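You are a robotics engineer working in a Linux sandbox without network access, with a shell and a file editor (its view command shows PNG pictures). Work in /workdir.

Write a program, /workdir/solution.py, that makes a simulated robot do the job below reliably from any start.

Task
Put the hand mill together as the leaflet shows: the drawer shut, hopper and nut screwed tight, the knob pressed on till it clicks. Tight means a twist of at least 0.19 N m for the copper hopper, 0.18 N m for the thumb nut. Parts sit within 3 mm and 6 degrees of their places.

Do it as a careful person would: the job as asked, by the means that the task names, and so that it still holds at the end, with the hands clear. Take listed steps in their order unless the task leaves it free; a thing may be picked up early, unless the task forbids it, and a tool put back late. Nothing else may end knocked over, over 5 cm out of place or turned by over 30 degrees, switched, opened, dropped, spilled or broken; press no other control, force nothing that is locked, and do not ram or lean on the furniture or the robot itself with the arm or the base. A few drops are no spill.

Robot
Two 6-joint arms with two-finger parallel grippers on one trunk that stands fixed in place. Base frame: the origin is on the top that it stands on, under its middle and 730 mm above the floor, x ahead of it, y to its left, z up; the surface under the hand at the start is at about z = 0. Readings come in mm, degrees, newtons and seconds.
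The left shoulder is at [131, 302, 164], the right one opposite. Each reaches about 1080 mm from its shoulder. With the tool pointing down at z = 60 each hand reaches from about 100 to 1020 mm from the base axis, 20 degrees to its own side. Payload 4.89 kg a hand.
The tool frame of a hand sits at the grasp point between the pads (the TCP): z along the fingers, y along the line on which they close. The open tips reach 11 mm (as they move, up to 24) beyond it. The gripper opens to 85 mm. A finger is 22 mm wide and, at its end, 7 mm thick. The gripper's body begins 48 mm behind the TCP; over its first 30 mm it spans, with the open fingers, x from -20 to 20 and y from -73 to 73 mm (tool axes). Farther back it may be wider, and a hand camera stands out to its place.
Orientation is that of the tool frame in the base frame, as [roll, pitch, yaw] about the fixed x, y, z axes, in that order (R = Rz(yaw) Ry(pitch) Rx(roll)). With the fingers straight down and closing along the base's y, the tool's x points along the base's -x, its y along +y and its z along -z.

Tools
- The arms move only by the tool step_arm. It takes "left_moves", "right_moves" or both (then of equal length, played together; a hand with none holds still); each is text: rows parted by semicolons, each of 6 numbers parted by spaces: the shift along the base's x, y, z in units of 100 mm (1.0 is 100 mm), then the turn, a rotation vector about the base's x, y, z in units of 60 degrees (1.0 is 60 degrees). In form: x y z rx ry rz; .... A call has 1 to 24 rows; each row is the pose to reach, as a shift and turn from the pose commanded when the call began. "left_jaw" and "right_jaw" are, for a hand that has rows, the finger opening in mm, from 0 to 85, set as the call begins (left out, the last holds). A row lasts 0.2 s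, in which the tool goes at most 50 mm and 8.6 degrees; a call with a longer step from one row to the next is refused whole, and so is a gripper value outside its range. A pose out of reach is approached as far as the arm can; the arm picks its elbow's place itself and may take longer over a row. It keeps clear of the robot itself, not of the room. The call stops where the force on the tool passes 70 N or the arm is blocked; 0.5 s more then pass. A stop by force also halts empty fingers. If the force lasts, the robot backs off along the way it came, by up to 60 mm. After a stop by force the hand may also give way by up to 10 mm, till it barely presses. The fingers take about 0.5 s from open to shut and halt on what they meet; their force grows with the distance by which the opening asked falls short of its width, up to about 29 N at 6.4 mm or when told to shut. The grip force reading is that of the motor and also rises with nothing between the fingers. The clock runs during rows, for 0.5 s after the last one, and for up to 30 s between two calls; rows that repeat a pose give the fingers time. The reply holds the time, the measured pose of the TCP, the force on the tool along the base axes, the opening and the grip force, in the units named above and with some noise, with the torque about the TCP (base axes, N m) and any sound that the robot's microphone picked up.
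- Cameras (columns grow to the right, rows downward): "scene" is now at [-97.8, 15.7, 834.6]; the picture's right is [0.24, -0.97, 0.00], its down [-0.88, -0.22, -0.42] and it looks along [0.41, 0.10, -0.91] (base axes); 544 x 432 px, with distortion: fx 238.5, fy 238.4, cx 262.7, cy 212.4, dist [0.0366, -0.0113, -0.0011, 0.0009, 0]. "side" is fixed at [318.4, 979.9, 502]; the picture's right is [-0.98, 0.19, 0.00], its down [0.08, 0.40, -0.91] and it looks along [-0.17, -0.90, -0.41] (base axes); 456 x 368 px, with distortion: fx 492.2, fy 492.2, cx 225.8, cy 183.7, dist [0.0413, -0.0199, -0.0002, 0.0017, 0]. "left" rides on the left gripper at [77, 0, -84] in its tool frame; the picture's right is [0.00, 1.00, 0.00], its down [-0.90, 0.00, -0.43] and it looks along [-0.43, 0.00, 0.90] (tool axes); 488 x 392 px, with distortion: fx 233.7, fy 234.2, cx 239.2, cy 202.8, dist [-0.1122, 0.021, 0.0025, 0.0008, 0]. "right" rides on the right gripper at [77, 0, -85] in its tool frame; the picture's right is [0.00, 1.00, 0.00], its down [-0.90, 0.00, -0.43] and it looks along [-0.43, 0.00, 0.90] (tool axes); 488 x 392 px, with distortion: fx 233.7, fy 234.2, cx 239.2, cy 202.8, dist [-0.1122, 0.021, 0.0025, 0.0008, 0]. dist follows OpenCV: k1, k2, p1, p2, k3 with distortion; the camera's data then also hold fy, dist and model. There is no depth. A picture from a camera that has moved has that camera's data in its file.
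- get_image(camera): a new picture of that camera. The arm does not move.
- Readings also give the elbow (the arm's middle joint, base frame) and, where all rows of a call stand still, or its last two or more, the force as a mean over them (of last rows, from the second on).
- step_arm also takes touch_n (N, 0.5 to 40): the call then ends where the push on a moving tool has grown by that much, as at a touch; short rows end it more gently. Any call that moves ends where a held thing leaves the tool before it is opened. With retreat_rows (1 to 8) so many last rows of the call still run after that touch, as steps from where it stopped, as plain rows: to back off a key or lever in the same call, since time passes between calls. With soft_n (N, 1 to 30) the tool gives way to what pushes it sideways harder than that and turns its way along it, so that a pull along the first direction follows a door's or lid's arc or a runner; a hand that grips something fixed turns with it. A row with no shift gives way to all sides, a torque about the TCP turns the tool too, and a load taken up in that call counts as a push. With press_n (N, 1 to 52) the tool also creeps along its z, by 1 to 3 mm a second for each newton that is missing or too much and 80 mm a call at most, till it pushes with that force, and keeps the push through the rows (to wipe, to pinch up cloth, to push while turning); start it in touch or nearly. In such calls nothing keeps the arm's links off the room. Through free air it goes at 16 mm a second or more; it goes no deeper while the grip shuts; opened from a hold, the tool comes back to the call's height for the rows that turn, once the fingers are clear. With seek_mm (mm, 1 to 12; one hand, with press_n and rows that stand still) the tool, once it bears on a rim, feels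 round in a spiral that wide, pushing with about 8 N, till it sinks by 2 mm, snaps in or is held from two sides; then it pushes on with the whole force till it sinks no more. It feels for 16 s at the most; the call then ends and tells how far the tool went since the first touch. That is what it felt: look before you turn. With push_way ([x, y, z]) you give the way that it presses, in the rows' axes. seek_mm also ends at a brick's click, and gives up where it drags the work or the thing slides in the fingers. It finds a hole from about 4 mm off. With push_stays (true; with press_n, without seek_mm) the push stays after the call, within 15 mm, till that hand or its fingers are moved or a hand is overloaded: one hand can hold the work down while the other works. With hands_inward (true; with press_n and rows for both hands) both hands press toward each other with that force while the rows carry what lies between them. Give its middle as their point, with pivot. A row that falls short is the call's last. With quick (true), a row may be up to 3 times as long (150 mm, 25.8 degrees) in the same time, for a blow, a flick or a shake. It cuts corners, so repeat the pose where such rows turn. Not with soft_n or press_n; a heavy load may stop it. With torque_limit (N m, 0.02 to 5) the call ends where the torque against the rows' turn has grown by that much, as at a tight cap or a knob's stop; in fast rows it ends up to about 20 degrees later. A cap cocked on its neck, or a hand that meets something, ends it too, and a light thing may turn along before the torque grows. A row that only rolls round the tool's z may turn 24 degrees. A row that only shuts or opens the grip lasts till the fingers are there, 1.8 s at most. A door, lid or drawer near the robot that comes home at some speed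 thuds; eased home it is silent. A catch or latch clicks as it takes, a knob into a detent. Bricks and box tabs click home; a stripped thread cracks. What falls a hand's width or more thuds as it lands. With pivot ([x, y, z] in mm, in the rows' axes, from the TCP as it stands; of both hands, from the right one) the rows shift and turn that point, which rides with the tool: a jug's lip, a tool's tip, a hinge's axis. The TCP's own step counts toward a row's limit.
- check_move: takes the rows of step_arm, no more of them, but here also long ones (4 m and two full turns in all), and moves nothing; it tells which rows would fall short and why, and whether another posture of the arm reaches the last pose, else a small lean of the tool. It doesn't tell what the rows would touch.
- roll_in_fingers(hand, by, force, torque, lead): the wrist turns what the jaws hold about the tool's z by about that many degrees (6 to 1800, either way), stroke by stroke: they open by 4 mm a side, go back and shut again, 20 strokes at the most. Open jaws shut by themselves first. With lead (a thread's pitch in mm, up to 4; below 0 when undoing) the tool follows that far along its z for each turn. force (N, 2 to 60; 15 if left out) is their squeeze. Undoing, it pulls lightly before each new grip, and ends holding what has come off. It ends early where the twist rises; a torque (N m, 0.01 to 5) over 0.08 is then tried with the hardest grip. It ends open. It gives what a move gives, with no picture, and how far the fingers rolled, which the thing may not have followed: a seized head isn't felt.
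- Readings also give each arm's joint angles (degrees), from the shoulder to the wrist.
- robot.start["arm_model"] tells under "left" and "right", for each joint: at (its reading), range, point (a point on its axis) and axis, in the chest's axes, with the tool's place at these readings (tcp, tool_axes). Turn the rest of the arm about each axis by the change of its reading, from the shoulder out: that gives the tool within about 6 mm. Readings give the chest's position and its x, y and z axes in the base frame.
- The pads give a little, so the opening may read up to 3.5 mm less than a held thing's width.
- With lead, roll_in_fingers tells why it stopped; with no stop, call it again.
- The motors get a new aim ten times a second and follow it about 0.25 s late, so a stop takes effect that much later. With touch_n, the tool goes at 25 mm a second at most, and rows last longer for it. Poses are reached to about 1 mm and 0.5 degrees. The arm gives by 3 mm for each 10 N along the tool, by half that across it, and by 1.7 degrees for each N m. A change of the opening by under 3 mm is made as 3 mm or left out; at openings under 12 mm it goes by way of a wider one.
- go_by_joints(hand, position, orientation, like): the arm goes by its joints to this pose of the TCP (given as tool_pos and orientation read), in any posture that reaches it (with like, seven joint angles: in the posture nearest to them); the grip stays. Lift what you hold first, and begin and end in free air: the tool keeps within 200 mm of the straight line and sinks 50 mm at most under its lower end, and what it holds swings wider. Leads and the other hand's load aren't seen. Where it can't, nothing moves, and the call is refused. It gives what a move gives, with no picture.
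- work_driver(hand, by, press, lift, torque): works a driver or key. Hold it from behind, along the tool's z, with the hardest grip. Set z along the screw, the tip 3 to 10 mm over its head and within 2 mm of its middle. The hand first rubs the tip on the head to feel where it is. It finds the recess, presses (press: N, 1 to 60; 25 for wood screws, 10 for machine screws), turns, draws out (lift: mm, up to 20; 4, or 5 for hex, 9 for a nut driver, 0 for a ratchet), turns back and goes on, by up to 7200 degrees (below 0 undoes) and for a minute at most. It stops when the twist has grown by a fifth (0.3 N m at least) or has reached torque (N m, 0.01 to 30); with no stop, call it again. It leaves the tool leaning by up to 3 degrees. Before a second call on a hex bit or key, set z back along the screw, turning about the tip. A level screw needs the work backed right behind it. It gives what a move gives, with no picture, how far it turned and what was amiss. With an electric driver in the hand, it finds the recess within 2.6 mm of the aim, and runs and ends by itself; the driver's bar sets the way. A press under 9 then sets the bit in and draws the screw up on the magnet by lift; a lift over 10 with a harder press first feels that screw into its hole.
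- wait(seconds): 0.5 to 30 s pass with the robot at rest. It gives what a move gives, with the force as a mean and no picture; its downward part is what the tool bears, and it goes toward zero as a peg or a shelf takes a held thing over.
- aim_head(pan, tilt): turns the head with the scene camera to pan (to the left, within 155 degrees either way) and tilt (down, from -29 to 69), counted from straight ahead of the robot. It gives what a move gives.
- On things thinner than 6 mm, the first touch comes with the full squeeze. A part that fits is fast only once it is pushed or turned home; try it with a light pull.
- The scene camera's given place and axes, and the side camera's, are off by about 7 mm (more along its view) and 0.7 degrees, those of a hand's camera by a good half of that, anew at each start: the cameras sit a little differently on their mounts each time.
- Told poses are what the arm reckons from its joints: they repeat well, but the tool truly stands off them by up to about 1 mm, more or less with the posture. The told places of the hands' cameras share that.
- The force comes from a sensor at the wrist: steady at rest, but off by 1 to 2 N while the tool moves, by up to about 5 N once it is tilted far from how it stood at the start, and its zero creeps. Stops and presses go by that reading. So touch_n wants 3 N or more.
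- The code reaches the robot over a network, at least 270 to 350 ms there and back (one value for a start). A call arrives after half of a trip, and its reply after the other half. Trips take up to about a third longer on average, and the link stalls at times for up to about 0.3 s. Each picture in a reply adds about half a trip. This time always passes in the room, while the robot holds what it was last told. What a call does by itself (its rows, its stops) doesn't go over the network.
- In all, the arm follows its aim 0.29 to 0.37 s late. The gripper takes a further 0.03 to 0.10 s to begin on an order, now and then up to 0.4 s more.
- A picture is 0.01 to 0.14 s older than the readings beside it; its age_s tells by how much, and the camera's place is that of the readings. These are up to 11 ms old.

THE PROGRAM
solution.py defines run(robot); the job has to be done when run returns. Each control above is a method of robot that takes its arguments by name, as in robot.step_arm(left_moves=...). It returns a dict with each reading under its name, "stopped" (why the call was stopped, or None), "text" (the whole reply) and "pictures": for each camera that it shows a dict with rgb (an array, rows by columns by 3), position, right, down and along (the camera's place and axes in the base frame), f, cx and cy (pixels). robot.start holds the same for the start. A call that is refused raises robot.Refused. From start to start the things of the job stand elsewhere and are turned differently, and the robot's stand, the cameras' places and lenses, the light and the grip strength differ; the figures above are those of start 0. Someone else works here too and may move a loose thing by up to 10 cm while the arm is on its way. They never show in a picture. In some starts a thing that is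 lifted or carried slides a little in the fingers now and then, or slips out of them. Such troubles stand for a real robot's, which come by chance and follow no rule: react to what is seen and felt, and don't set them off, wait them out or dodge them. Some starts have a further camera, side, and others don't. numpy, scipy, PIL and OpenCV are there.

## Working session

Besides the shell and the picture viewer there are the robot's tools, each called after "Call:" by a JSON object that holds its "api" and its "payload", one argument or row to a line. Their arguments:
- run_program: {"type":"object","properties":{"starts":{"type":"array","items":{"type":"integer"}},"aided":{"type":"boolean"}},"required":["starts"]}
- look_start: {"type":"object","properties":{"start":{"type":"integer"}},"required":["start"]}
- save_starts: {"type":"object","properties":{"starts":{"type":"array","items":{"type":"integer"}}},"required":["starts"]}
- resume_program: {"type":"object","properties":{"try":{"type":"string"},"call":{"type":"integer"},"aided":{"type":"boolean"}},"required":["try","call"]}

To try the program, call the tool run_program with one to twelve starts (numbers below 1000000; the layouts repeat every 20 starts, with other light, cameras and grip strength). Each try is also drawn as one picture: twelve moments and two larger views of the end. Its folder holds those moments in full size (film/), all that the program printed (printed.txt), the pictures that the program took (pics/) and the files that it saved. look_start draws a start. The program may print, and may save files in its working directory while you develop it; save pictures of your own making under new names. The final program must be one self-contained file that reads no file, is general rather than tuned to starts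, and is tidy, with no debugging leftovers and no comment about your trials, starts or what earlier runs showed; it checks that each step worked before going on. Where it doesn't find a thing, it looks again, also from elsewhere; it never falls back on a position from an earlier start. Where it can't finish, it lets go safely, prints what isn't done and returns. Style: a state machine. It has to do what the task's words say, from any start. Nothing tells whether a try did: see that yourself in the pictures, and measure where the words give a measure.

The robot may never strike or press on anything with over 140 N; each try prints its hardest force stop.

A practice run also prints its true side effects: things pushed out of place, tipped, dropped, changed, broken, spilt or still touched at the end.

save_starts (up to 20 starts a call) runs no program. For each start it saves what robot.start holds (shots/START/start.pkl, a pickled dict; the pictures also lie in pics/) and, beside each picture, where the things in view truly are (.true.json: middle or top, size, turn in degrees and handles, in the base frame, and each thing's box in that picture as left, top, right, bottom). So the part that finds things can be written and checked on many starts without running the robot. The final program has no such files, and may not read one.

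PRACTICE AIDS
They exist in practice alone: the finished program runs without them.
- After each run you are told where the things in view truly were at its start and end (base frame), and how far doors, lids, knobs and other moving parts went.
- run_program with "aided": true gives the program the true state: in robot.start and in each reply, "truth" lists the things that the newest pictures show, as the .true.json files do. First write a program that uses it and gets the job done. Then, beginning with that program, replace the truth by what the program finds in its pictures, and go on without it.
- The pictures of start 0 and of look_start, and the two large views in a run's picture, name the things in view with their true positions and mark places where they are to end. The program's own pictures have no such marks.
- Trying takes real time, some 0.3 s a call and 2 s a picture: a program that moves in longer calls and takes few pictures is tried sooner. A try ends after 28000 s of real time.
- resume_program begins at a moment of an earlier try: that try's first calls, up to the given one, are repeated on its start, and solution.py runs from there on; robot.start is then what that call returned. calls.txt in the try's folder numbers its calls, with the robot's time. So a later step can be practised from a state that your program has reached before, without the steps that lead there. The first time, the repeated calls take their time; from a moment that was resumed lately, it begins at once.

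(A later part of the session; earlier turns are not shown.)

```bash
cd /workdir; cat src/45_search*
```

```text
# ======================================================================================
# Search: finding things of which nothing is known but their shape and colour.
# ======================================================================================

UPRIGHT = np.diag([1e-3, 1e-3, 1e5, 1e5, 1e5, 1e-3])   # a stiffness that lets a thing slide and turn on the table


def stiffness_in(T, values, lever=np.zeros(3)):
    """A stiffness given along and about the axes of a pose, for the point at `lever` from the model's middle."""
    axes = np.kron(np.eye(2), T[:3, :3].T)
    axes[:3, 3:] = np.radians(np.cross(lever, np.eye(3))) @ axes[3:, 3:]
    return axes.T @ np.diag(values) @ axes


def best_views(views, place, radius, blockers, count):
    """The views that show a ball best: near, unblocked, and from different sides."""
    points = place + radius * 0.7 * np.array([0 * Z, 0.3 * Z] + [heading(a) for a in range(0, 360, 45)])
    worth = np.array([(v.shows(v.project(points)) & v.unblocked(points, blockers)).mean() ** 3
                      / norm(place - v.eye) for v in views])
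    ways, chosen = unit(np.reshape([place - v.eye for v in views], (-1, 3))), []
    while views and len(chosen) < count and worth.max() > 5e-5:
        chosen.append(worth.argmax())
        worth *= np.minimum(np.linalg.norm(ways - ways[chosen[-1]], axis=1) / 0.6, 1)
    return [views[k] for k in chosen]


def grain_of(model):
    """The step in which places are tried for a model."""
    return np.clip(model.radius / 12, 3, 11)


def sweep(model, T, shifts, views, blockers):
    """For each of many shifts of a pose, roughly how well the model's edges suit the pictures."""
    got, total, middle = 0.0, 10.0, carry(T, model.middle)
    for view in views:
        trace = Trace(view, model, T, blockers, fineness=8)
        if len(trace.points) > 3:
            width = max(grain_of(model) * view.focal[0] / norm(middle - view.eye), 1.5)
            normals = trace.image(T)[2][:, None] * width * 0.8
            pixels = view.project(carry(T, trace.points)[:, None] + shifts)
            inner, outer = (sample(view.blurred(round(width)), pixels + side * normals) for side in (-1, 1))
            strength = steepness(inner - outer) / ((inner + outer).mean(2) / 2 + 25)
            merit = strength / (strength + 0.25) * trace.agreement(inner, outer) * view.shows(pixels)
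            got += trace.weight @ (merit * (0.3 + likeness(inner, trace.inside[:, None])))
            total += trace.weight.sum()
    return got / total + np.zeros(len(shifts))


class Ground:
    """A grid over the table with the heights of what loose things can rest on."""

    STEP = 4.0

    def __init__(self, low, high, supports):
        self.low = np.array(low, float)
        self.cells = np.stack(np.meshgrid(*(np.arange(a, b, self.STEP) for a, b in zip(low, high)), [0.0],
                                          indexing='ij'), -1)[:, :, 0]
        eye, points = Z * 1e6, self.cells.reshape(-1, 3)
        for model, T in supports:
            depths = model.cast(carry(inverse(T), eye), unit(points * (1, 1, 0) - eye) @ T[:3, :3])[0]
            points[:, 2] = np.maximum(points[:, 2], eye[2] + depths * unit(points - eye)[:, 2])

    def level(self, points):
        i, j = np.moveaxis(np.rint((points[..., :2] - self.low) / self.STEP).astype(int), -1, 0)
        return self.cells[np.clip(i, 0, self.cells.shape[0] - 1), np.clip(j, 0, self.cells.shape[1] - 1), 2]

    def dropped(self, model, T, shifts):
        """The level shifts of a pose, each with the height at which the model meets the ground."""
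        points = carry(T, model.hull[::len(model.hull) // 90 + 1]) + shifts[:, None]
        return shifts + Z * (self.level(points) - points[..., 2]).max(1)[:, None]

    def spread(self, model, R, place, reach):
        """A pose with the turn R, and the shifts of it that lay the model on the ground all round a place."""
        grain, T = grain_of(model), shift(place) @ R @ shift(-model.middle)
        steps = np.arange(-(reach // grain), reach // grain + 1) * grain
        shifts = self.dropped(model, T, np.array([(x, y, 0) for x in steps for y in steps if np.hypot(x, y) <= reach]))
        usual = Z * np.median(shifts[:, 2])
        return shift(usual) @ T, shifts - usual

    def rested(self, part, T):
        """The nearest pose in which a part lies flat on the ground; None if it is tilted far from all."""
        up = T[2, :3]
        spin = turn(Z * (bearing(up) - 180) * part.round)
        flat = min((carry(spin, turn(rest)[2, :3]) for rest in part.rests), key=lambda v: angle_between(v, up))
        if angle_between(flat, up) > 20:
            return None
        axis = unit(np.cross(T[:3, :3] @ flat, Z))
        T = turn_about(carry(T, part.model.middle), axis * angle_between(flat, up)) @ T
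        return shift(self.dropped(part.model, T, np.zeros((1, 3)))[0]) @ T

    def bears_flat(self, part, T):
        flat = self.rested(part, T)
        return flat is not None and abs(flat - T)[:3, :3].max() < 0.01 and abs(flat[2, 3] - T[2, 3]) < 0.5


@dataclass
class Sighting:
    pose: np.ndarray
    score: float
    views: list = ()


def best_of(sightings):
    return max(sightings, key=lambda sighting: sighting.score, default=Sighting(np.eye(4), 0.0))


def judged(model, T, views, blockers=(), credit=None):
    colour = min(colour_score(model, T, views, blockers) / 0.6, 1)
    return Sighting(T, edge_score(model, T, views, blockers, credit) * colour, views)


def likeliest(model, choices, views, blockers, keep=2):
    """The poses of a model that suit the views best. Each choice is a pose with shifts to try."""
    rough = []
    for T, shifts in choices if views else ():
        scores = sweep(model, T, shifts, views, blockers)
        rough.append(Sighting(shift(shifts[scores.argmax()]) @ T, scores.max()))
    return [sighting.pose for sighting in sorted(rough, key=lambda sighting: -sighting.score)[:keep]]


def scan(model, choices, views, blockers=(), stiffness=None, keep=2):
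    """The likeliest poses of a model, fitted to the views."""
    for T in likeliest(model, choices, views, blockers, keep):
        pixel = norm(carry(T, model.middle) - views[0].eye) / views[0].focal[0]
        first = round(np.clip(1.2 * grain_of(model) / pixel, 4, 14))
        yield fit(model, T, views, (first, (first + 3) // 2, 2, 2), stiffness, blockers)


def scan_upright(model, yaws, place, reach, views, ground, blockers=()):
    """The best sighting of a big thing that stands on the ground."""
    choices = [ground.spread(model, turn(Z * yaw), place, reach) for yaw in yaws]
    return best_of(judged(model, T, views, blockers) for T in scan(model, choices, views, (), UPRIGHT, keep=3))


def turns_of(part, rest):
    """Turns near enough to every way in which a part can lie in this rest."""
    count = 1 if part.round and norm(rest) % 180 == 0 else round(min(part.model.radius * 0.7, 36))
    return [turn(Z * yaw) @ turn(rest) for yaw in np.arange(count) * 360 / count]


def ways_to_lie(part):
    """Its rests, and for a round part also aslant against something."""
    return part.rests + (Y * 40,) * part.round


class Backdrop:
    """What a view would show if there were nothing but the known things."""

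    def __init__(self, view, things):
        self.view = view
        grid = np.stack(np.meshgrid(np.arange(1.0, view.width + 1, 3), np.arange(1.0, view.height + 1, 3)), -1)
        self.shape, self.rays = grid.shape[:2], view.rays(grid)
        self.depths = np.full(len(self.rays), 2000.0)
        self.add(view.screens + things)

    def add(self, things):
        """Sets `bare`, the pixels of level surfaces, and `corners`, where unexplained edges meet."""
        view = self.view
        self.depths = np.minimum(self.depths, depths_to(things, view.eye, self.rays))
        z = np.maximum(view.eye[2] + self.depths * self.rays[:, 2], 0).reshape(self.shape)
        high, low = ndimage.maximum_filter(z, 3), ndimage.minimum_filter(z, 3)
        self.bare = np.float32(high - low < 2).repeat(3, 0).repeat(3, 1)[:view.height, :view.width]
        scale = (0.3 + 0.7 * self.bare[..., None]) / (view.blurred(8).mean(2, keepdims=True) + 25)
        dx, dy = (np.gradient(view.blurred(2), axis=k) * scale for k in (0, 1))
        a, b, c = (cv2.GaussianBlur(product.mean(2), (0, 0), 4) for product in (dx * dx, dx * dy, dy * dy))
        self.corners = np.sqrt(np.maximum(a + c - np.hypot(a - c, 2 * b), 0))

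    def signs(self, stuff):
        """Per pixel, how much speaks for a small thing of this material."""
        alike = cv2.erode(likeness(self.view.rgb, np.float32(stuff)), np.ones((3, 3)))
        return np.sqrt(self.corners * cv2.GaussianBlur(alike, (0, 0), 3))

    def sees(self, points):
        """The numbers of the points that are in sight, with their rows, columns and distances."""
        pixels, distances = self.view.project(points), np.linalg.norm(points - self.view.eye, axis=1)
        seen = np.flatnonzero(self.view.shows(pixels, 5))
        rows, columns = np.int32(pixels[seen, ::-1].T + 0.5)
        depths = ndimage.minimum_filter(self.depths.reshape(self.shape), 3)
        free = depths[rows // 3, columns // 3] > distances[seen] - 10
        return seen[free], rows[free], columns[free], distances[seen[free]]


class Search:
    """Finds loose parts in a set of views."""

    PLAIN, SURE, LIKELY = 0.48, 0.38, 0.2   # scores

    def __init__(self, ground, known):
        self.ground, self.known, self.backdrops = ground, list(known), {}

    def add_views(self, views):
        self.backdrops.update({view: Backdrop(view, self.known) for view in views})

    def add_things(self, things):
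        self.known += things
        for backdrop in self.backdrops.values():
            backdrop.add(things)

    def spots(self, part, height, count, raised=False):
        """The places where, at this height, most is seen that has a part's colour and is not known yet.

        They lie on low ground, or else on `raised` ground that is level.
        """
        points = self.ground.cells.reshape(-1, 3) + height * Z
        evidence, weights = np.zeros(len(points)), np.full(len(points), 0.3)
        for backdrop in self.backdrops.values():
            seen, rows, columns, distances = backdrop.sees(points)
            weights[seen] += (330 / distances) ** 2
            evidence[seen] += (330 / distances) ** 2 * backdrop.signs(part.model.main_stuff)[rows, columns]
        high, low = (rank(self.ground.cells[..., 2], 3) for rank in (ndimage.maximum_filter, ndimage.minimum_filter))
        area = (low > 30) & (high - low < 2) if raised else high < 30
        evidence = (ndimage.gaussian_filter((evidence / weights).reshape(area.shape) * area, 1.5) * area).ravel()
        for _ in range(count):
            if evidence.max() > 0.03:
                place = points[evidence.argmax()] - height * Z
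                evidence[np.linalg.norm((points - place)[:, :2], axis=1) < part.model.radius + 10] = 0
                yield place

    def judged(self, part, T, views):
        """Edges that known things may have caused count less, and a part can't lie inside another."""
        sighting = judged(part.model, T, views, self.known, lambda view: 0.5 + 0.5 * self.backdrops[view].bare)
        if part.blind:
            sighting.score *= 0.5 + 0.5 * hole_score(part.model, T, views)
        gap = min(distance(part.model, T, *placed, reach=0) for placed in self.known)
        sighting.score *= np.interp(gap, (-6, -1.5), (0.5, 1))
        return sighting

    def settled(self, part, T, views):
        """The sighting at a freely fitted pose, or lying flat if that suits the views nearly as well."""
        free, flat = self.judged(part, T, views), self.ground.rested(part, T)
        free.score *= 0.85
        free.pose = shift(0, 0, max(-carry(T, part.model.hull)[:, 2].min(), 0)) @ T
        if flat is None or free.score < 0.1:
            return free
        return best_of([free, self.judged(part, fit(part.model, flat, views, (3, 2, 2), UPRIGHT, self.known), views)])

    def at(self, part, place, rests, enough=1.0):
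        """The best sighting of a part that covers this place, trying the rests until a score is enough."""
        model, best = part.model, best_of([])
        views = best_views(list(self.backdrops), place + Z * model.radius / 2, model.radius, self.known, 4)
        for rest in rests:
            choices = [self.ground.spread(model, R, place, model.radius) for R in turns_of(part, rest)]
            best = best_of([best] + [self.settled(part, T, views) for T in scan(model, choices, views, self.known)])
            if best.score > enough:
                break
        along = best.pose[:3, np.argmax(model.high - model.low)] * (1, 1, 0) * model.radius / 5
        if self.LIKELY < best.score < 0.55 and norm(along) > 7:   # a long part's sides also fit where its ends don't
            slid = [fit(model, shift(along * k) @ best.pose, views, (6, 4, 2, 2), None, self.known)
                    for k in (-2, -1, 1, 2)]
            best = best_of([best] + [self.settled(part, T, views) for T in slid])
        return best

    def best(self, part, thorough):
        """The best sighting of a part anywhere. Unless thorough, it is only looked for upright."""
        top, best = part.model.high[2], best_of([])
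        tries = [(place, part.rests[:1]) for place in self.spots(part, top - 6, 4)] if top > 100 else []
        rests = ways_to_lie(part) if thorough else part.rests[:1]
        places = itertools.chain(self.spots(part, 10, 5 if thorough else 2),
                                 self.spots(part, 10, 2 * thorough, raised=True))
        for place, rests in itertools.chain(tries, zip(places, itertools.repeat(rests))):
            best = best_of([best, self.at(part, place, rests, self.PLAIN)])
            if best.score > (self.SURE if thorough else self.PLAIN):
                break
        return best

    def find(self, parts):
        """The best sighting of each part. Those that are sure become known things."""
        found = {}
        for thorough, least in ((False, self.PLAIN), (True, self.SURE)):
            for part in sorted(parts, key=lambda part: part.model.main_stuff == STEEL or -part.model.radius):
                if part not in found or found[part].score <= self.PLAIN:
                    found[part] = self.best(part, thorough)
                    if found[part].score > least:
                        self.add_things([(part.model, found[part].pose)])
        return found
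```

```bash
cd /workdir; cat src/80_job*; cat dev/spy.py; cat go; cat dev/st.py
```

```text
# ======================================================================================
# The job, as a state machine. Each state does one step, checks it and names the next state.
# ======================================================================================

class State(enum.Enum):
    SURVEY = 'find everything'
    CHOOSE = 'choose the next step'
    FIND = 'find the {}'
    TAKE = 'take the {}'
    SET = 'set the {} down'
    CHECK = 'put the {} in'
    SHUT = 'shut the {}'
    SCREW = 'screw the {} tight'
    TIGHTEN = 'screw the {} tight on the held crank'
    AIM = 'turn the {} to its place'
    PRESS = 'press the {} on till it clicks'
    INSPECT = 'look the mill over'
    RECOVER = 'get clear after a hitch'
    LEAVE = 'take the hands away'
    END = 'end'


class Job:
    TORQUES = {'hopper': 0.26, 'nut': 0.25}   # N m, well over what counts as tight
    AFTER = {'drawer': [(State.SHUT, 'drawer')], 'hopper': [(State.SCREW, 'hopper')],
             'nut': [(State.TIGHTEN, 'nut'), (State.AIM, 'crank')], 'knob': [(State.PRESS, 'knob')]}
    SLACK = {'drawer': 12, 'crank': 6.5}      # how far from where it was let go a part may be seen, if not 3 mm
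    PATIENCE = 20                             # tries for one step

    def __init__(self, robot):
        self.rig = Rig(robot)
        self.bench = Bench(self.rig)
        self.planner = Planner(self.bench)
        self.hands = Hands(self.bench, self.planner)
        self.steps = [(State.SURVEY, None)] + [step for name in PARTS for step in self.steps_of(name)]
        self.steps.append((State.INSPECT, None))
        self.tries = self.hitches = 0   # in the present step
        self.taking = None
        self.sounds = 0   # how many sounds had been heard when the present part was set down

    def steps_of(self, name):
        return [(State.CHECK, name)] + self.AFTER.get(name, [])

    @property
    def part(self):
        return PARTS.get(self.steps[0][1])

    def run(self, state=State.CHOOSE):
        while state is not State.END:
            try:
                state = getattr(self, state.name.lower())()
            except (Hitch, LookupError, ValueError, cv2.error) as hitch:
                print(f'Hitch: {hitch}' if isinstance(hitch, Hitch) else f'Hitch in the reckoning: {hitch!r}')
                self.hitches += 1
                self.planner.vary()
                state = {State.RECOVER: State.CHOOSE, State.LEAVE: State.END}.get(state, State.RECOVER)
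        for state, name in self.steps:
            print('Not done: ' + state.value.format(name))

    def done(self):
        state, name = self.steps.pop(0)
        print('Done: ' + state.value.format(name))
        if name in Bench.FIRM and self.steps[0][1] != name:   # what comes on top is planned on the seat itself
            self.bench.note(PARTS[name], self.bench.seat(PARTS[name]), seated=True)
        self.tries = self.hitches = self.planner.whim = self.rig.leeway = 0
        return State.CHOOSE

    # ---- States ----

    def choose(self):
        self.tries += 1
        if not self.steps or self.tries > self.PATIENCE:
            return State.LEAVE
        if any(arm.load for arm in self.rig.arms):
            return State.RECOVER
        if self.part is None or self.part.name in self.bench.seated:
            return self.steps[0][0]
        return State.TAKE if all(name in self.rig.things for name in PARTS) else State.FIND

    def survey(self):
        self.bench.survey()
        return self.done()

    def find(self):
        """Parts that were last near the mill are looked for in it first."""
        bench, lost = self.bench, [part for part in PARTS.values() if part.name not in self.rig.things]
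        for part in lost:
            due = part is self.part or (State.CHECK, part.name) not in self.steps
            if due and norm(self.rig.last_seen[part] - place_of(bench.seat(part))) < 130 and self.see_in_mill(part):
                return State.CHOOSE
        bench.find(lost)
        return State.CHOOSE

    def take(self):
        bench = self.bench
        self.taking = self.planner.next_move(self.part, self.favourite_spin())
        if self.taking is None:
            self.rig.leeway = min(self.rig.leeway + 4, 16)
            if self.part.name not in bench.seated:
                bench.study(self.part)
            raise Hitch(f'no hand can take the {self.part.name}')
        arm, part = self.taking.arm, self.taking.load.part
        T = bench.pose(part.name)
        plain = T[2, 2] > 0.99 and not part.blind and bench.ground.bears_flat(part, T)
        if not plain and part.name not in bench.seated and (part, arm) not in bench.studied:
            bench.study(part, arm)
            return State.CHOOSE
        if self.hands.take(self.taking):
            return State.SET
        self.planner.vary()
        return State.CHOOSE

    def set(self):
        self.sounds = len(self.rig.heard)
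        if self.taking.aside:
            self.hands.set_aside(self.taking.arm, self.taking.aside)
            return State.CHOOSE
        self.hands.set_in(self.taking.arm, self.favourite_spin())
        return State.CHECK

    def check(self):
        part = self.part
        if self.sits_within(part, norm(part.entry[0]) + self.SLACK.get(part.name, 3)):
            return self.done() if self.steps[0][0] is State.CHECK else State.CHOOSE
        if part.name not in self.bench.seated:
            raise Hitch(f'the {part.name} is not in the mill')
        print(f'The {part.name} sits {self.bench.off_seat(part)[0]:.0f} mm off its seat and is set in anew.')
        self.tries += 1
        return State.TAKE if self.tries < self.PATIENCE else State.LEAVE

    def shut(self):
        self.hands.push_drawer(force=min(4 + 4 * self.tries, 30))
        return self.done() if self.sits_home(self.part) else State.CHOOSE

    def screw(self):
        return self.after_screwing(self.hands.screw(self.part, 16, 2, self.TORQUES['hopper']))

    def tighten(self):
        if not self.planner.holding(self.bench.crank_turn()):
            direction = self.planner.direction_to_hold()
            if direction is None:
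                raise Hitch('no hand can hold the crank')
            self.hands.turn_crank(direction)
            return State.CHOOSE
        return self.after_screwing(self.hands.tighten_nut(self.TORQUES['nut']))

    def aim(self):
        if not self.see_in_mill(self.part):
            raise Hitch('the crank is not in the mill')
        if abs(self.bench.crank_turn()) < 1.5:
            return self.done()
        self.hands.turn_crank(0)
        return State.CHOOSE

    def press(self):
        clicked = self.hands.clicked(self.sounds) or self.hands.press_knob()
        return self.done() if self.sits_home(self.part) and clicked else State.CHOOSE

    def inspect(self):
        """Look at the mill from all sides; steps whose result has not held are done again."""
        bench, again = self.bench, []
        arm = self.rig.nearer_first(bench.middle('stand'))[0]
        front = bearing(bench.pose('stand')[:3, 1])
        sides = [(front + yaw, -25) for yaw in (0, 90, 200)]
        views = bench.look_around(bench.middle('stand') + 50 * Z, 260, sides=sides)
        bench.refit_mill(arm, views)
        for name in ('drawer', 'hopper', 'lid', 'crank', 'nut', 'knob', 'brush'):
            if not bench.sight_in_mill(PARTS[name], views) or bench.off_seat(PARTS[name])[0] > 3:
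                print(f'The {name} does not sit as it should.')
                again += self.steps_of(name) if name in ('drawer', 'knob', 'brush') else []
        if abs(bench.crank_turn()) > 3.5:
            again.append((State.AIM, 'crank'))
        self.steps[1:1] = again
        return self.done()

    def recover(self):
        """Put down what is held, bring both hands into free air, and doubt where the things at hand are."""
        bench, taking, self.taking = self.bench, self.taking, None
        for arm in self.rig.arms:
            self.hands.withdraw(arm)
            if arm.load:
                part = arm.load.part
                self.hands.set_aside(arm, self.planner.free_goals(part, part.rests[:2], place_of(arm.pose)))
        for part in PARTS.values():
            if part.name not in bench.seated and (self.hitches % 4 == 0 or taking and part is taking.load.part):
                bench.doubt(part)
        for part in [PARTS['crank']] * (self.part is PARTS['knob']) + [self.part]:
            if part and part.name in bench.seated:
                self.see_in_mill(part)
        return State.CHOOSE

    def leave(self):
        for arm in self.rig.arms:
            if arm.load:
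                self.hands.feel(arm, shift(0, 0, -arm.pose[2, 3]) @ arm.pose, -Z)
                self.hands.let_go(arm)
            self.hands.withdraw(arm)
        for arm in self.rig.arms:
            self.rig.travel(arm, arm.home)
        return State.END

    # ---- Helpers ----

    def after_screwing(self, tight):
        """A part whose thread has not caught is set on anew."""
        part = self.part
        if self.sits_home(part) and tight:
            return self.done()
        loose = part.name in self.bench.seated and self.bench.off_seat(part)[0] > norm(part.entry[0]) - 1.5
        return State.TAKE if loose else State.CHOOSE

    def favourite_spin(self):
        """The crank is set on such that it can be held while the nut is screwed."""
        return self.planner.direction_to_hold() if self.part.name == 'crank' else None

    def see_in_mill(self, part, as_expected=lambda: True):
        """Note how a part sits in the mill, or forget it if it is not there; returns whether it is.

        A look from where the hand is will do if it shows what is expected; else there are looks from round about.
        """
        bench = self.bench
        place = carry(bench.pose(part.name) if part.name in bench.seated else bench.seat(part), part.model.middle)
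        arm = min(self.rig.arms, key=lambda arm: norm(place_of(arm.pose) - place))
        if norm(place_of(arm.pose) - place) < 220:
            views = [arm.look()]
            if bench.refit_mill(arm, views) and bench.sight_in_mill(part, views) and as_expected():
                return True
        for _ in range(2):
            views = bench.look_around(place, 210, [arm, self.rig.other(arm)], bench.LOW_SIDES)
            if views and bench.refit_mill(arm, views) and bench.sight_in_mill(part, views):
                return True
        bench.forget(part)
        return False

    def sits_within(self, part, limit):
        """Whether a part is seen to sit straight in the mill, at most this far from its seat."""
        def sits():
            off, tilt = self.bench.off_seat(part)
            return off < limit and tilt < (12 if part.name in ('crank', 'knob') else 6)

        return self.see_in_mill(part, sits) and sits()

    def sits_home(self, part):
        return self.sits_within(part, 2.2)


def run(robot):
    Job(robot).run()
# ---- development wrapper (not part of the final program) ----
import pickle as _pk, time as _tm, traceback as _tb, os as _os
NAMES={'drawer':'spice drawer','spindle':'cone spindle','ring':'grinding ring','hopper':'copper hopper','lid':'hopper lid','collar':'setting collar','crank':'mill crank','nut':'thumb nut','knob':'crank knob','brush':'mill brush','stand':'hand mill stand'}
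_G=globals()
_print=print
def print(*a):
    if str(a[0]).startswith('Hitch in the'):
        with open('log.txt','a') as f: _print(_tb.format_exc(),file=f)
    with open('log.txt','a') as f: _print(*a,file=f)
    if str(a[0]).startswith(('Hitch','Not done','Traceback','END','The ')): _print(str(a[0])[:130])
class Spy:
    def __init__(s,robot):
        s.robot,s.Refused,s.start=robot,robot.Refused,robot.start; s.n=0; s.t=0; s.truth={}; s.views=0; s.saved=set(); s.take(robot.start); s.dir=_os.getcwd()
    def take(s,o):
        s.t=o.get('time_s',s.t)
        for t in o.get('truth') or []: s.truth[t['name']]=dict(t,n=s.n)
    def __getattr__(s,name):
        f=getattr(s.robot,name)
        def g(**k):
            s.n+=1; o=f(**k); s.take(o)
            if name=='check_move':
                if 'short' in o['text']: print(f"      #{s.n} check_move {o['text'][:200]}")
                return o
            extra=[l for l in o['text'].splitlines() if l.startswith('heard') or 'left the tool' in l or 'reach' in l]
            if name=='roll_in_fingers' or 'seek_mm' in k: extra=[l for l in o['text'].splitlines() if not l.startswith(('left_','right_','time','chest','head'))]
            for h in ('left','right'):
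                if k.get(h+'_jaw')==0: extra.append('gap %s grip %s'%(o[h+'_finger_gap'],o[h+'_grip_force']))
            if o['stopped'] or extra:
                h=k.get('hand') or ('left' if 'left_moves' in k else 'right')
                print(f"      #{s.n} {name} {h} {({a:b for a,b in k.items() if 'moves' not in a and a!='hand'})} at {o[h+'_tool_pos']} F {o[h+'_force']}: {str(o['stopped'])[:70]} | {' / '.join(extra)[:300]}")
            return o
        return g
SPY=None
def _r(v,d=1): return np.round(np.array(v,float),d).tolist()
def terr(name,T,model=None):
    t=SPY and SPY.truth.get(NAMES.get(name))
    if not t: return ''
    model=model or (STAND if name=='stand' else PARTS[name].model)
    s=f" err {_r(carry(T,model.middle)-t['centre'])} tilt {angle_between(T[:3,2],Z):.0f}/{t.get('tilt',0)}"
    if name in('stand','drawer','crank'): s+=f" yaw {wrapped(bearing(T[:3,0])-t['yaw']):.1f}"
    return s+(f" (old {SPY.n-t['n']})" if SPY.n!=t['n'] else '')
class _P(_pk.Pickler):
    def persistent_id(s,o):
        if o is SPY: return ('r',)
        if isinstance(o,Part): return ('p',o.name)
        if isinstance(o,State): return ('s',o.name)
        if isinstance(o,View):
            if o.key not in SPY.saved and o.key[0]==SPY.dir:
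                SPY.saved.add(o.key); _P(open(f'view_{o.key[1]}.pkl','wb')).dump((o.picture,o.arm,o.screens))
            return ('v',o.key)
        if isinstance(o,Model) and hasattr(o,'gapw'): return ('h',o.gapw)
        if isinstance(o,(type,Model)):
            for k,v in _G.items():
                if v is o: return ('g',k)
class _U(_pk.Unpickler):
    def persistent_load(s,p):
        if p[0]=='r': return SPY
        if p[0]=='p': return PARTS[p[1]]
        if p[0]=='s': return State[p[1]]
        if p[0]=='h': return gripper(p[1])
        if p[0]=='g': return _G[p[1]]
        if p[1] not in _VIEWS:
            picture,arm,screens=_U(open(f'{p[1][0]}/view_{p[1][1]}.pkl','rb')).load()
            v=_VIEWS[p[1]]=View(picture,screens[0 if arm=='left' else 2][1],None,screens); v.key,v.arm,v.picture=p[1],arm,picture
        return _VIEWS[p[1]]
_VIEWS={}
def load_state(path):
    job=_U(open(path,'rb')).load()
    for a,f in zip(job.rig.arms,Rig(SPY).arms): a.linkage=f.linkage
    job.rig.things.update({k:v for k,v in Rig(SPY).things.items() if 'foot' in k})
    job.rig.__dict__.setdefault('leeway',0); job.__dict__.setdefault('hitches',0)
    for v in _VIEWS.values(): v.mount=job.rig.arms[v.arm=='right'].mount
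    return job
def load_view(job,folder,n):
    v=_U(open('/dev/null','rb')).persistent_load(('v',(folder,n))); v.mount=job.rig.arms[v.arm=='right'].mount; return v
_gripper=gripper
def gripper(gap):
    m=_gripper(gap); m.gapw=gap; return m
def wrap(cls,name,after=None,before=None):
    f=getattr(cls,name)
    def g(s,*a,**k):
        if before: before(s,*a,**k)
        r=f(s,*a,**k)
        if after: after(r,s,*a,**k)
        return r
    setattr(cls,name,g)
def _looked(v,arm):
    p=arm.rig.reply['pictures'][arm.name]; v.picture={k:p[k] for k in p}; v.arm=arm.name; v.key=(SPY.dir,SPY.n); _P(open('/dev/null','wb')).dump(v)
_judged=judged; LAST=[]
def judged(model,T,views,*a,**k):
    r=_judged(model,T,views,*a,**k); LAST.append(r.score); return r
def sc():
    s=' sc '+' '.join('%.2f'%v for v in LAST[-3:]); LAST.clear(); return s
def _lean(T): return round(angle_between(T[:3,2],-Z)*(1 if T[2,0]>0 else -1))
def install():
    wrap(Arm,'look',_looked)
    wrap(Bench,'note',lambda r,s,part,T,views=(),seated=False: print(f"    #{SPY.n} note {part.name} {_r(carry(T,part.model.middle))}{' seated off %.1f'%s.off_seat(part)[0] if seated else ''}{terr(part.name,T) if views else ''}{sc() if views else ''}"))
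    wrap(Bench,'refit',lambda r,s,part,v: print(f"    #{SPY.n} refit {part.name} {r}{terr(part.name,s.pose(part.name)) if r else ''}{sc()}"))
    wrap(Bench,'refit_load',lambda r,s,arm,v: print(f"    #{SPY.n} load {arm.load.part.name} moved {_r(apart(arm.load.hold,s._h,arm.load.part.model.middle))}{terr(arm.load.part.name,arm.pose@arm.load.hold)}{sc()}"),lambda s,arm,v: setattr(s,'_h',arm.load.hold))
    wrap(Bench,'refit_load',None,lambda s,arm,v: _P(open(f'load_{SPY.n}.pkl','wb')).dump((arm.load,arm.pose,arm.gap,SPY.truth.get(NAMES[arm.load.part.name]))))
    wrap(Bench,'refit_mill',lambda r,s,arm,v: print(f"    #{SPY.n} mill {arm.name} {r} {_r(place_of(s.pose('stand'))[:2])} {bearing(s.pose('stand')[:3,0]):.1f}{terr('stand',s.pose('stand'))}{sc()}"))
    wrap(Bench,'calibrate',lambda r,s,arm,v: print(f"    #{SPY.n} calib {arm.name} {_r(place_of(arm.mount))} {_r(turn_vector(arm.mount))}{terr('stand',s.pose('stand'))}{sc()}"))
    wrap(Bench,'find_board_and_stand',lambda r,s: print(f"    #{SPY.n} board {_r(place_of(s.pose('board')))}{terr('stand',s.pose('stand'))}",_r(LAST,2)))
    wrap(Bench,'find_leaflets',lambda r,s,v: print(f"    leaflets",[k for k in s.rig.things if 'leaf' in k],_r(LAST[-6:],2)))
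    wrap(Bench,'sight_in_mill',lambda r,s,part,v: r or print(f"    #{SPY.n} NOT in mill {part.name}{sc()}"))
    wrap(Search,'find',lambda r,s,parts: print('    search',{p.name:round(float(x.score),2) for p,x in r.items()}))
    wrap(Planner,'next_move',lambda r,s,*a: print('    plan',r and (r.load.part.name,r.arm.name,'lean',_lean(r.pose),'open',r.opening,'aside' if r.aside else '')))
    wrap(Hands,'bring',lambda r,s,arm,g: print('    bring spin',r.spin,'lean',_lean(arm.pose),'gap',arm.gap))
    wrap(Hands,'feel',lambda r,s,*a,**k: print(f'    #{SPY.n} feel short {r:.1f}'))
    wrap(Hands,'take',lambda r,s,t: print(f'    #{SPY.n} take {r} gap {t.arm.gap}'))
    for st in State:
        if st not in (State.END,):
            def before(s,st=st):
                if st is State.CHOOSE: _P(open(f'state_{SPY.n}.pkl','wb')).dump(s)
                else: print(f"[{st.name} {s.steps[0][1] if s.steps else ''}] #{SPY.n} t {SPY.t:.0f} cpu {_tm.process_time():.0f}")
                if STOP(s): raise SystemExit
            wrap(Job,st.name.lower(),None,before)
RESUME=None
STOP=lambda job: False
def run(robot):
    global SPY
    SPY=Spy(robot); install()
    if RESUME:
        job=load_state(RESUME); job.rig.readings.update(robot.start); SPY.n=int(RESUME.split('_')[-1][:-4]); job.tries=0
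    else: job=Job(SPY)
    try: job.run()
    except SystemExit: pass
    except Exception: print(_tb.format_exc()); _P(open(f'state_crash.pkl','wb')).dump(job)
    print(f'END #{SPY.n} t {SPY.t:.0f} cpu {_tm.process_time():.0f}')
#!/bin/bash
# go [RUN/START N [stop-expr]] : build with the spy, optionally resuming a saved state
cd /workdir; : > /tmp/res.py
if [ -n "$1" ] && [ "$1" != - ]; then echo "RESUME='/workdir/runs/0${1/\//_start}/state_$2.pkl'" > /tmp/res.py; cat /tmp/res.py; fi
if [ -n "$3" ]; then echo "STOP=lambda job: $3" >> /tmp/res.py; fi
python3 dev/build.py dev/spy.py /tmp/res.py $EXTRA
# offline access to pickled states:  from st import *; job=state(run,n)
from fake import *
exec(compile(open('/workdir/dev/spy.py').read(),'spy','exec'))
def folder(run): return glob.glob(f"/workdir/runs/{run:03d}_*")[0] if isinstance(run,int) else "/workdir/runs/0"+run.replace("/","_start")
def state(run,n):
    global SPY
    SPY=Spy(Fake(9)); job=load_state(f'{folder(run)}/state_{n}.pkl'); SPY.robot.own=job.rig; return job
def view(job,run,n): return load_view(job,folder(run),n)
print=_print
```

```bash
cd /workdir; cat src/70_hands*
```

```text
# ======================================================================================
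# Handling: taking, setting in, pushing, screwing and pressing.
# ======================================================================================

class Hands:
    ARRIVED = 3.0   # a part that stops short by less is in
    HOPS = [0 * Z] + [0.8 * heading(a) for a in range(0, 360, 90)] + [1.5 * heading(a) for a in range(45, 405, 60)]

    def __init__(self, bench, planner):
        self.bench, self.rig, self.planner = bench, bench.rig, planner

    # ---- Small moves ----

    def go(self, arm, T, jaw=None):
        self.rig.employ(arm)
        self.rig.travel(arm, T, jaw)

    def enter(self, arm, T):
        """Go straight to a pose among things, stopping at any touch."""
        stop = arm.line(T, pace=6, touch_n=6) or arm.settle(T)
        if stop:
            raise Hitch(f'the {arm.name} hand met something: {stop}')

    def feel(self, arm, T, way, beyond=2.0, force=4):
        """Go slowly along a way to a pose and a little beyond; returns how far short of it the hand stopped."""
        arm.line(shift(way * beyond) @ T, pace=1.5, touch_n=force)
        return float((place_of(T) - place_of(arm.pose)) @ way)

    def withdraw(self, arm):
        """Bring a hand from among things into free air, and straight up if no better way is known."""
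        if self.rig.arm_room(arm, arm.posture)[0] < -2:
            clear = self.planner.way_out(arm, arm.pose, arm.gap, arm.load)
            if clear is None:
                arm.line(shift(0, 0, 70) @ arm.pose @ shift(0, 0, -30 * (not arm.load)), pace=6, touch_n=15)
            else:
                arm.line(clear, pace=12)

    def let_go(self, arm, seated=False):
        load, arm.load = arm.load, None
        self.bench.note(load.part, arm.pose @ load.hold, seated=seated)
        self.planner.near = {load.part.name}
        arm.stay(2, jaw=load.width + Planner.RELEASE)
        self.withdraw(arm)

    # ---- Taking and setting down ----

    def take(self, taking):
        """Grip and lift a part; returns False, with the hand still clear, if the plan proves not to hold."""
        arm, load, bench = taking.arm, taking.load, self.bench
        part, T = load.part, taking.pose
        self.go(arm, taking.clear, taking.opening)
        before = bench.pose(part.name)
        if part.name not in bench.seated and not bench.refit(part, arm.look()):
            return False
        change = without_spin(part, bench.pose(part.name), before) @ inverse(before)
        moved, turned = apart(change @ T, T)
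        T, lifted = change @ T, change @ taking.lifted
        if moved > 4 or turned > 8 or not arm.manages(sampled([T, lifted], 25)):
            return False
        self.enter(arm, T)
        arm.stay(2, jaw=0)
        if not -4 < arm.gap - load.width < 2.5:
            arm.stay(2, jaw=taking.opening)
            raise Hitch(f'the fingers did not close on the {part.name}')
        seated, arm.load = part.name in bench.seated, load
        bench.forget(part)
        stop = arm.line(lifted, pace=10, **({'touch_n': 9} if seated else {}))
        if stop:
            arm.line(T, pace=4, touch_n=4)
            self.let_go(arm, seated)
            raise Hitch(f'the {part.name} could not be lifted: {stop}')
        return True

    def bring(self, arm, goals):
        """Carry the load over the cheapest of the goals that `goals()` gives, true to a last look; returns it."""
        bench, load = self.bench, arm.load
        for _ in range(4):
            placing = self.planner.placing(arm, load, goals())
            if placing is None:
                break
            goal, clear = placing
            self.go(arm, clear)
            before = goal.path[-1] @ inverse(load.hold)
            self.enter(arm, before)
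            view = arm.look()
            bench.refit_load(arm, view)
            if goal.spin is not None:
                if not bench.refit_mill(arm, [view]):
                    continue
                goal.path = bench.entry(load.part, goal.spin)
            moved, turned = apart(goal.path[-1] @ inverse(load.hold), before)
            if moved < 4 and turned < 5:
                return goal
            self.withdraw(arm)
        raise Hitch(f'there is no way to set the {load.part.name} down')

    def set_aside(self, arm, goals):
        """Lower the load at one of the goals till it touches, and let go of it there."""
        down, above, _ = (T @ inverse(arm.load.hold) for T in self.bring(arm, lambda: goals).path)
        if not arm.line(above, pace=4, touch_n=4):
            self.feel(arm, down, -Z, beyond=8)
        self.let_go(arm)

    def set_in(self, arm, favourite=None):
        """Bring the load into its seat, feeling for the fit, and let go of it there."""
        part = arm.load.part
        goal = self.bring(arm, lambda: self.planner.seat_goals(part, favourite))
        seat, mouth, above = (T @ inverse(arm.load.hold) for T in goal.path)
        way = unit(place_of(seat) - place_of(mouth))
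        arm.settle(above)
        try:
            self.enter(arm, mouth)
            for hop in self.HOPS:
                aim = shift(hop) @ seat
                short = (place_of(aim) - place_of(arm.pose)) @ way
                arm.settle(shift(-way * short) @ aim)
                if self.sink(arm, aim, way):
                    return self.let_go(arm, seated=True)
                arm.line(shift(-way * 4) @ arm.pose, pace=4)
            raise Hitch(f'the {part.name} does not go in')
        except Hitch:
            if arm.load:
                arm.line(mouth, pace=4) or arm.line(above, pace=8)
            raise

    def sink(self, arm, aim, way):
        """Feel the load down to its seat, coaxing it wherever it catches; returns whether it got there."""
        name, caught = arm.load.part.name, np.inf
        while (short := self.feel(arm, aim, way, beyond=0 if name == 'drawer' else 8)) > self.ARRIVED:
            if short > caught - 2 or name == 'knob':
                return False
            caught = short
            if name == 'crank' and short < 13:
                return self.twist(arm, aim)
            arm.stay(3, press_n=10, seek_mm=3, push_way=list(way))
            across = place_of(arm.pose) - place_of(aim)
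            aim = shift(across - way * (across @ way)) @ aim
        if short < -6 and name != 'drawer':
            raise Hitch(f'no seat is felt under the {name}')
        return True

    def twist(self, arm, aim):
        """Turn the crank on the spindle's square under a light push till it drops, then turn it back."""
        axis, top = place_of(aim @ arm.load.hold), arm.pose[2, 3]

        def turned(angles):
            return [turn_about(axis, Z * a) @ shift(0, 0, arm.pose[2, 3] - aim[2, 3]) @ aim for a in angles]

        for sense in sorted((1, -1), key=lambda sense: arm.strain(turned([45 * sense])[0]) or 99):
            with self.rig.supposing(crank=None):
                free = [self.planner.stroke_fits(arm, turned(np.arange(0, end, 10) * sense), 22) for end in (55, 105)]
            angle = 0
            while free[0] and abs(angle) < (100 if free[1] else 50) and top - arm.pose[2, 3] < 2.5:
                arm.follow(turned(angle + sense * np.arange(2.5, 11, 2.5)), press_n=5, push_way=[0, 0, -1])
                angle += 10 * sense
            dropped = top - arm.pose[2, 3] >= 2.5
            if dropped:
                dropped = self.feel(arm, turn_about(axis, Z * angle) @ aim, -Z) < self.ARRIVED
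            arm.line(shift(0, 0, 0.5 if dropped else 2) @ arm.pose)
            arm.follow(turned(np.linspace(angle, 0, abs(angle) // 5 + 2)))
            if dropped or free[1]:
                return dropped
        return False

    # ---- Work on the mill with empty hands ----

    def begin(self, plan, gap, *parts):
        """Go to the stance that `plan()` gives and look at the mill and some parts; returns it, planned anew."""
        stance = plan(None)
        for _ in range(3):
            if stance is None:
                break
            arm, first = stance.arm, stance.stroke[0]
            self.go(arm, stance.clear, max(gap, 60))
            view = arm.look()
            if self.bench.refit_mill(arm, [view]):
                for part in parts:
                    seen_all_round = len(self.bench.proof[part]) > 1
                    if not self.bench.sight_in_mill(part, [view]) and not seen_all_round:
                        raise Hitch(f'the {part.name} is not to be seen in the mill')
            stance = plan(stance) or plan(None)
            if stance and stance.arm is arm and max(apart(stance.stroke[0], first)) < 6:
                arm.stay(2, jaw=gap)
                return stance
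        raise Hitch('no hand gets to the mill for this step')

    def push_drawer(self, force):
        """Push the drawer home by its knob with closed fingers."""
        bench, drawer = self.bench, PARTS['drawer']

        def plan(earlier):
            stand, out = bench.pose('stand'), bench.off_seat(drawer)[0]
            contact = place_of(bench.seat(drawer)) + stand[:3, :3] @ (0, drawer.model.low[1] - 11, 15)
            way = stand[:3, 1]
            strokes = [(lean / 8, [pointing(contact - way * back, bearing(way) + yaw, lean * side)
                                   @ shift(0, 0, -fingertip(0)) for back in (out + 10, out / 2, 2)], (yaw, lean))
                       for yaw, side in ((0, 1), (180, -1)) for lean in (0, 15, 30)]
            with self.rig.supposing(drawer=None):
                return self.planner.stance(*same_as(earlier, strokes, 0))

        stance = self.begin(plan, 0, drawer)
        arm, way = stance.arm, bench.pose('stand')[:3, 1]
        self.enter(arm, stance.stroke[0])
        arm.line(shift(-way * 4) @ stance.stroke[-1], pace=4, touch_n=force)
        self.feel(arm, stance.stroke[-1], way, beyond=8, force=force)
        arm.line(shift(-way * 8) @ arm.pose, pace=8)
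        bench.note(drawer, bench.seat(drawer), seated=True)
        self.withdraw(arm)

    def roll(self, arm, lead, torque):
        """Screw down what is between the fingers; returns how far it went and whether the twist rose to the torque."""
        sunk = 0.0
        for _ in range(3):
            reply = self.rig.call('roll_in_fingers', hand=arm.name, by=1000 if lead < 2 else 600, lead=lead,
                                  torque=torque)
            sunk += reply['fingers rolled'] * lead / 360
            if 'rose to the torque' in reply['text']:
                return sunk, True
        return sunk, False

    def over(self, part, bite, arms=None):
        """A plan for fingers on both sides of a part in the mill, with their tips this far under its top."""
        def plan(earlier):
            place = place_of(self.bench.seat(part)) + Z * (self.bench.off_seat(part)[0] + part.model.high[2] - bite)
            yaws = [earlier.choice] if earlier else range(0, 360, 15)
            with self.rig.supposing(**{part.name: None}):
                return self.planner.upright_over(place, part.width + 10, yaws, [earlier.arm] if earlier else arms)
        return plan

    def screw(self, part, bite, lead, torque, arms=None):
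        """Screw a part tight; returns whether the twist rose. One that jams high up is backed off again."""
        bench = self.bench
        stance = self.begin(self.over(part, bite, arms), part.width + Planner.RELEASE, part)
        arm, high = stance.arm, bench.off_seat(part)[0]
        self.enter(arm, stance.stroke[0])
        sunk, tight = self.roll(arm, lead, torque)
        if tight and high - sunk > 3.5:
            back = min(360 * sunk / lead + 180, 1800)
            self.rig.call('roll_in_fingers', hand=arm.name, by=-back, lead=-lead, force=40)
            tight, sunk = False, 0
        bench.note(part, shift(0, 0, max(high - sunk, 0)) @ bench.seat(part), seated=True)
        arm.stay(2, jaw=part.width + Planner.RELEASE)
        self.withdraw(arm)
        return tight

    def tighten_nut(self, torque):
        """One hand forks the crank, so that the spindle can't turn, while the other screws the nut."""
        bench, planner, crank = self.bench, self.planner, PARTS['crank']

        def plan(earlier):
            stances = planner.holding(bench.crank_turn())
            return stances and stances[0]

        hold = self.begin(plan, 34, crank)
        holder = hold.arm
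        self.enter(holder, hold.stroke[0])
        holder.stay(2, jaw=18)
        try:
            with holder.stationed(holder.pose):
                self.rig.things['holder'] = gripper(18), holder.pose
                return self.screw(PARTS['nut'], 14, 1, torque, [self.rig.other(holder)])
        finally:
            del self.rig.things['holder']
            self.withdraw(self.rig.other(holder))
            self.rig.travel(self.rig.other(holder), self.rig.other(holder).home)
            holder.stay(2, jaw=34)
            holder.line(hold.clear, pace=12)

    def turn_crank(self, direction):
        """Fork the crank from above and lead it round toward a direction, by a quarter turn at most."""
        bench, planner, crank = self.bench, self.planner, PARTS['crank']

        def plan(earlier):
            now = bench.crank_turn()
            by = np.clip(wrapped(direction - now), -95, 95)
            angles = now + np.linspace(0, by + np.sign(by), int(abs(by) / 4) + 2)
            strokes = [(lean / 5, [planner.fork(angle, 48, lean, side) for angle in angles], (lean, side))
                       for lean in (0, 15) for side in (1, -1)]
            with self.rig.supposing(crank=None):
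                return planner.stance(*same_as(earlier, strokes, 32))

        stance = self.begin(plan, 32, crank)
        arm, stand = stance.arm, bench.pose('stand')
        self.enter(arm, stance.stroke[0])
        arm.stay(2, jaw=16)
        stop = arm.follow(stance.stroke[1:], touch_n=12) or arm.settle(stance.stroke[-1])
        turned = wrapped(bearing(place_of(inverse(stand) @ arm.pose)) - bench.crank_turn())
        for name in ('crank', 'knob'):
            if name in bench.seated:
                bench.note(PARTS[name], turn_about(place_of(stand), Z * turned) @ bench.pose(name), seated=True)
        arm.stay(2, jaw=32)
        self.withdraw(arm)
        if stop:
            raise Hitch(f'the crank does not turn: {stop}')

    def press_knob(self):
        """Press on the knob with closed fingers, harder and harder; returns whether it clicked."""
        bench, knob = self.bench, PARTS['knob']

        def plan(earlier):
            top = carry(bench.pose('knob'), Z * (knob.model.high[2] + 4))
            yaws = [earlier.choice] if earlier else range(0, 360, 15)
            return self.planner.upright_over(top, 0, yaws, earlier and [earlier.arm])

        stance = self.begin(plan, 0, knob)
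        arm, top = stance.arm, stance.stroke[0]
        self.enter(arm, top)
        sounds = len(self.rig.heard)
        if self.feel(arm, shift(0, 0, -4) @ top, -Z, beyond=6) > -5:
            for force in (12, 20, 28, 36, 44, 52):
                if not self.clicked(sounds):
                    arm.stay(8, press_n=force)
        arm.line(shift(0, 0, 15) @ arm.pose, pace=3)
        self.withdraw(arm)
        return self.clicked(sounds)

    def clicked(self, since):
        return any('snap' in sound or 'click' in sound for sound in self.rig.heard[since:])


def same_as(earlier, strokes, gap):
    """The arguments of a search for a stance that keeps to an earlier one's arm and choice, if there is one."""
    if earlier is None:
        return strokes, gap, None
    return [stroke for stroke in strokes if stroke[2] == earlier.choice], gap, [earlier.arm]
```

```bash
cd /workdir; cat runs/048_start55/log.txt | cut -c1-200 | head -80; ls runs/048_start55 runs/048_start55/pics | head -80
```

```text
[SURVEY None] #0 t 0 cpu 0
    #4 board [247.6, 51.5, 0.0] err [-22.6, -4.2, -0.3] tilt 0/0 yaw -179.2 [0.37, 0.37, 0.37, 0.39, 0.39, 0.4]
    #24 calib left [-2.0, -2.6, -4.5] [0.2, -0.2, 0.2] err [-29.4, -8.1, -0.2] tilt 0/0 yaw -179.8 sc 0.39 0.40 0.54
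    #44 calib right [-1.4, 2.1, -2.0] [-0.3, 0.1, 0.2] err [-29.7, -7.8, -0.2] tilt 0/0 yaw -179.5 sc 0.54
    leaflets ['leaflet -1', 'leaflet 1'] [0.88, 0.88, 0.88, 0.68, 0.68, 0.68]
    search {'drawer': 0.76, 'crank': 0.61, 'hopper': 0.48, 'brush': 0.24, 'lid': 0.67, 'ring': 0.65, 'knob': 0.67, 'collar': 0.55, 'nut': 0.47, 'spindle': 0.34}
    #44 note drawer [202.7, 200.0, 29.3] err [0.7, 0.0, -0.7] tilt 0/0 yaw -0.0 sc 0.14 0.23 0.20
    #44 note crank [247.7, -156.9, 22.5] err [-0.3, 0.1, -0.5] tilt 0/0 yaw -0.1 sc 
    #44 note hopper [376.8, 248.5, 41.7] err [0.8, 0.5, -0.3] tilt 0/0 sc 
    #44 note brush [293.2, 111.7, 20.0] err [103.2, 329.7, -31.0] tilt 88/0 sc 
    #51 note lid [372.1, -97.1, 20.8] err [0.1, -0.1, -0.2] tilt 0/0 sc 0.06 0.17 0.17
    #51 note ring [297.6, 337.4, 23.7] err [0.6, 0.4, -0.3] tilt 0/0 sc 
    #51 note knob [354.1, -251.1, 27.6] err [0.1, -0.1, -0.4] tilt 0/0 sc 
    #51 note collar [285.5, -266.5, 13.4] err [-0.5, 0.5, 0.4] tilt 37/36 sc 
    #51 note nut [107.4, -91.9, 8.6] err [0.4, 0.1, -0.4] tilt 0/0 sc 
    #51 note spindle [298.0, 96.9, 21.3] err [-140.0, -231.1, -27.7] tilt 97/44 sc 
    #58 note spindle [303.6, 74.3, 21.4] err [-134.4, -253.7, -27.6] tilt 97/44 sc 0.26 0.35 0.31
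    search {'brush': 0.67}
    #73 note brush [190.0, -217.9, 49.4] err [-0.0, 0.1, -1.6] tilt 0/0 sc 0.03 0.68 0.67
Done: find everything
[TAKE drawer] #73 t 203 cpu 87
    plan ('drawer', 'left', 'lean', 0, 'open', 78, 'aside')
    #77 refit drawer True err [0.6, -0.2, -0.6] tilt 0/0 yaw -0.1 sc 0.80
Hitch in the reckoning: KeyError('left_tool_pos')Traceback (most recent call last):
  File "solution.py", line 2484, in run
    state = getattr(self, state.name.lower())()
  File "solution.py", line 2762, in g
    r=f(s,*a,**k)
  File "solution.py", line 2541, in take
    if self.hands.take(self.taking):
       ~~~~~~~~~~~~~~~^^^^^^^^^^^^^
  File "solution.py", line 2762, in g
    r=f(s,*a,**k)
  File "solution.py", line 2164, in take
    if moved > 4 or turned > 8 or not arm.manages(sampled([T, lifted], 25)):
                                      ~~~~~~~~~~~^^^^^^^^^^^^^^^^^^^^^^^^^^
  File "solution.py", line 1197, in manages
    return 'fall short' not in self.rig.call('check_move', **{f'{self.name}_moves': self.rows(poses)})['text']
                               ~~~~~~~~~~~~~^^^^^^^^^^^^^^^^^^^^^^^^^^^^^^^^^^^^^^^^^^^^^^^^^^^^^^^^^^
  File "solution.py", line 1251, in call
    self.reply = getattr(self.robot, control)(**arguments)
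                 ~~~~~~~~~~~~~~~~~~~~~~~~~~~~^^^^^^^^^^^^^
  File "solution.py", line 2709, in g
    print(f"      #{s.n} {name} {h} {({a:b for a,b in k.items() if 'moves' not in a and a!='hand'})} at {o[h+'_tool_pos']} F {o[h+'_force']}: {str(o['stopped'])[:70]} | {' / '.join(extra)[:300]}")
                                                                                                         ~^^^^^^^^^^^^^^^
KeyError: 'left_tool_pos'

[RECOVER drawer] #78 t 246 cpu 128
[FIND drawer] #78 t 246 cpu 128
    search {'drawer': 0.73}
    #84 note drawer [202.8, 199.8, 29.4] err [0.8, -0.2, -0.6] tilt 0/0 yaw 0.1 sc 0.73 0.49 0.53
[TAKE drawer] #84 t 261 cpu 130
    plan ('drawer', 'left', 'lean', 0, 'open', 78, 'aside')
    #86 refit drawer True err [0.8, -0.2, -0.7] tilt 0/0 yaw -0.0 sc 0.80
Hitch in the reckoning: KeyError('left_tool_pos')Traceback (most recent call last):
  File "solution.py", line 2484, in run
    state = getattr(self, state.name.lower())()
  File "solution.py", line 2762, in g
    r=f(s,*a,**k)
  File "solution.py", line 2541, in take
    if self.hands.take(self.taking):
       ~~~~~~~~~~~~~~~^^^^^^^^^^^^^
  File "solution.py", line 2762, in g
    r=f(s,*a,**k)
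  File "solution.py", line 2164, in take
    if moved > 4 or turned > 8 or not arm.manages(sampled([T, lifted], 25)):
                                      ~~~~~~~~~~~^^^^^^^^^^^^^^^^^^^^^^^^^^
  File "solution.py", line 1197, in manages
    return 'fall short' not in self.rig.call('check_move', **{f'{self.name}_moves': self.rows(poses)})['text']
                               ~~~~~~~~~~~~~^^^^^^^^^^^^^^^^^^^^^^^^^^^^^^^^^^^^^^^^^^^^^^^^^^^^^^^^^^
  File "solution.py", line 1251, in call
    self.reply = getattr(self.robot, control)(**arguments)
                 ~~~~~~~~~~~~~~~~~~~~~~~~~~~~^^^^^^^^^^^^^
  File "solution.py", line 2709, in g
    print(f"      #{s.n} {name} {h} {({a:b for a,b in k.items() if 'moves' not in a and a!='hand'})} at {o[h+'_tool_pos']} F {o[h+'_force']}: {str(o['stopped'])[:70]} | {' / '.join(extra)[:300]}")
                                                                                                         ~^^^^^^^^^^^^^^^
KeyError: 'left_tool_pos'

[RECOVER drawer] #87 t 296 cpu 165
[FIND drawer] #87 t 296 cpu 165
runs/048_start55:
calls.txt
film
film.png
log.txt
pics
printed.txt
solution.py
state_0.pkl
state_105.pkl
state_108.pkl
state_221.pkl
state_228.pkl
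state_232.pkl
state_238.pkl
state_241.pkl
state_247.pkl
state_250.pkl
state_295.pkl
state_299.pkl
state_305.pkl
state_308.pkl
state_314.pkl
state_319.pkl
state_73.pkl
state_78.pkl
state_84.pkl
state_87.pkl
state_94.pkl
state_99.pkl
view_101.pkl
view_103.pkl
view_105.pkl
view_107.pkl
view_11.pkl
view_110.pkl
view_112.pkl
view_115.pkl
view_117.pkl
view_119.pkl
view_121.pkl
view_123.pkl
view_126.pkl
view_128.pkl
view_13.pkl
view_130.pkl
view_133.pkl
view_135.pkl
view_137.pkl
view_140.pkl
view_142.pkl
view_144.pkl
view_147.pkl
view_149.pkl
view_15.pkl
view_151.pkl
view_153.pkl
view_156.pkl
view_158.pkl
view_160.pkl
view_163.pkl
view_165.pkl
view_167.pkl
view_17.pkl
view_170.pkl
view_172.pkl
view_174.pkl
view_176.pkl
view_179.pkl
view_181.pkl
view_183.pkl
view_185.pkl
view_187.pkl
view_19.pkl
view_190.pkl
view_192.pkl
view_195.pkl
view_198.pkl
view_201.pkl
view_203.pkl
```

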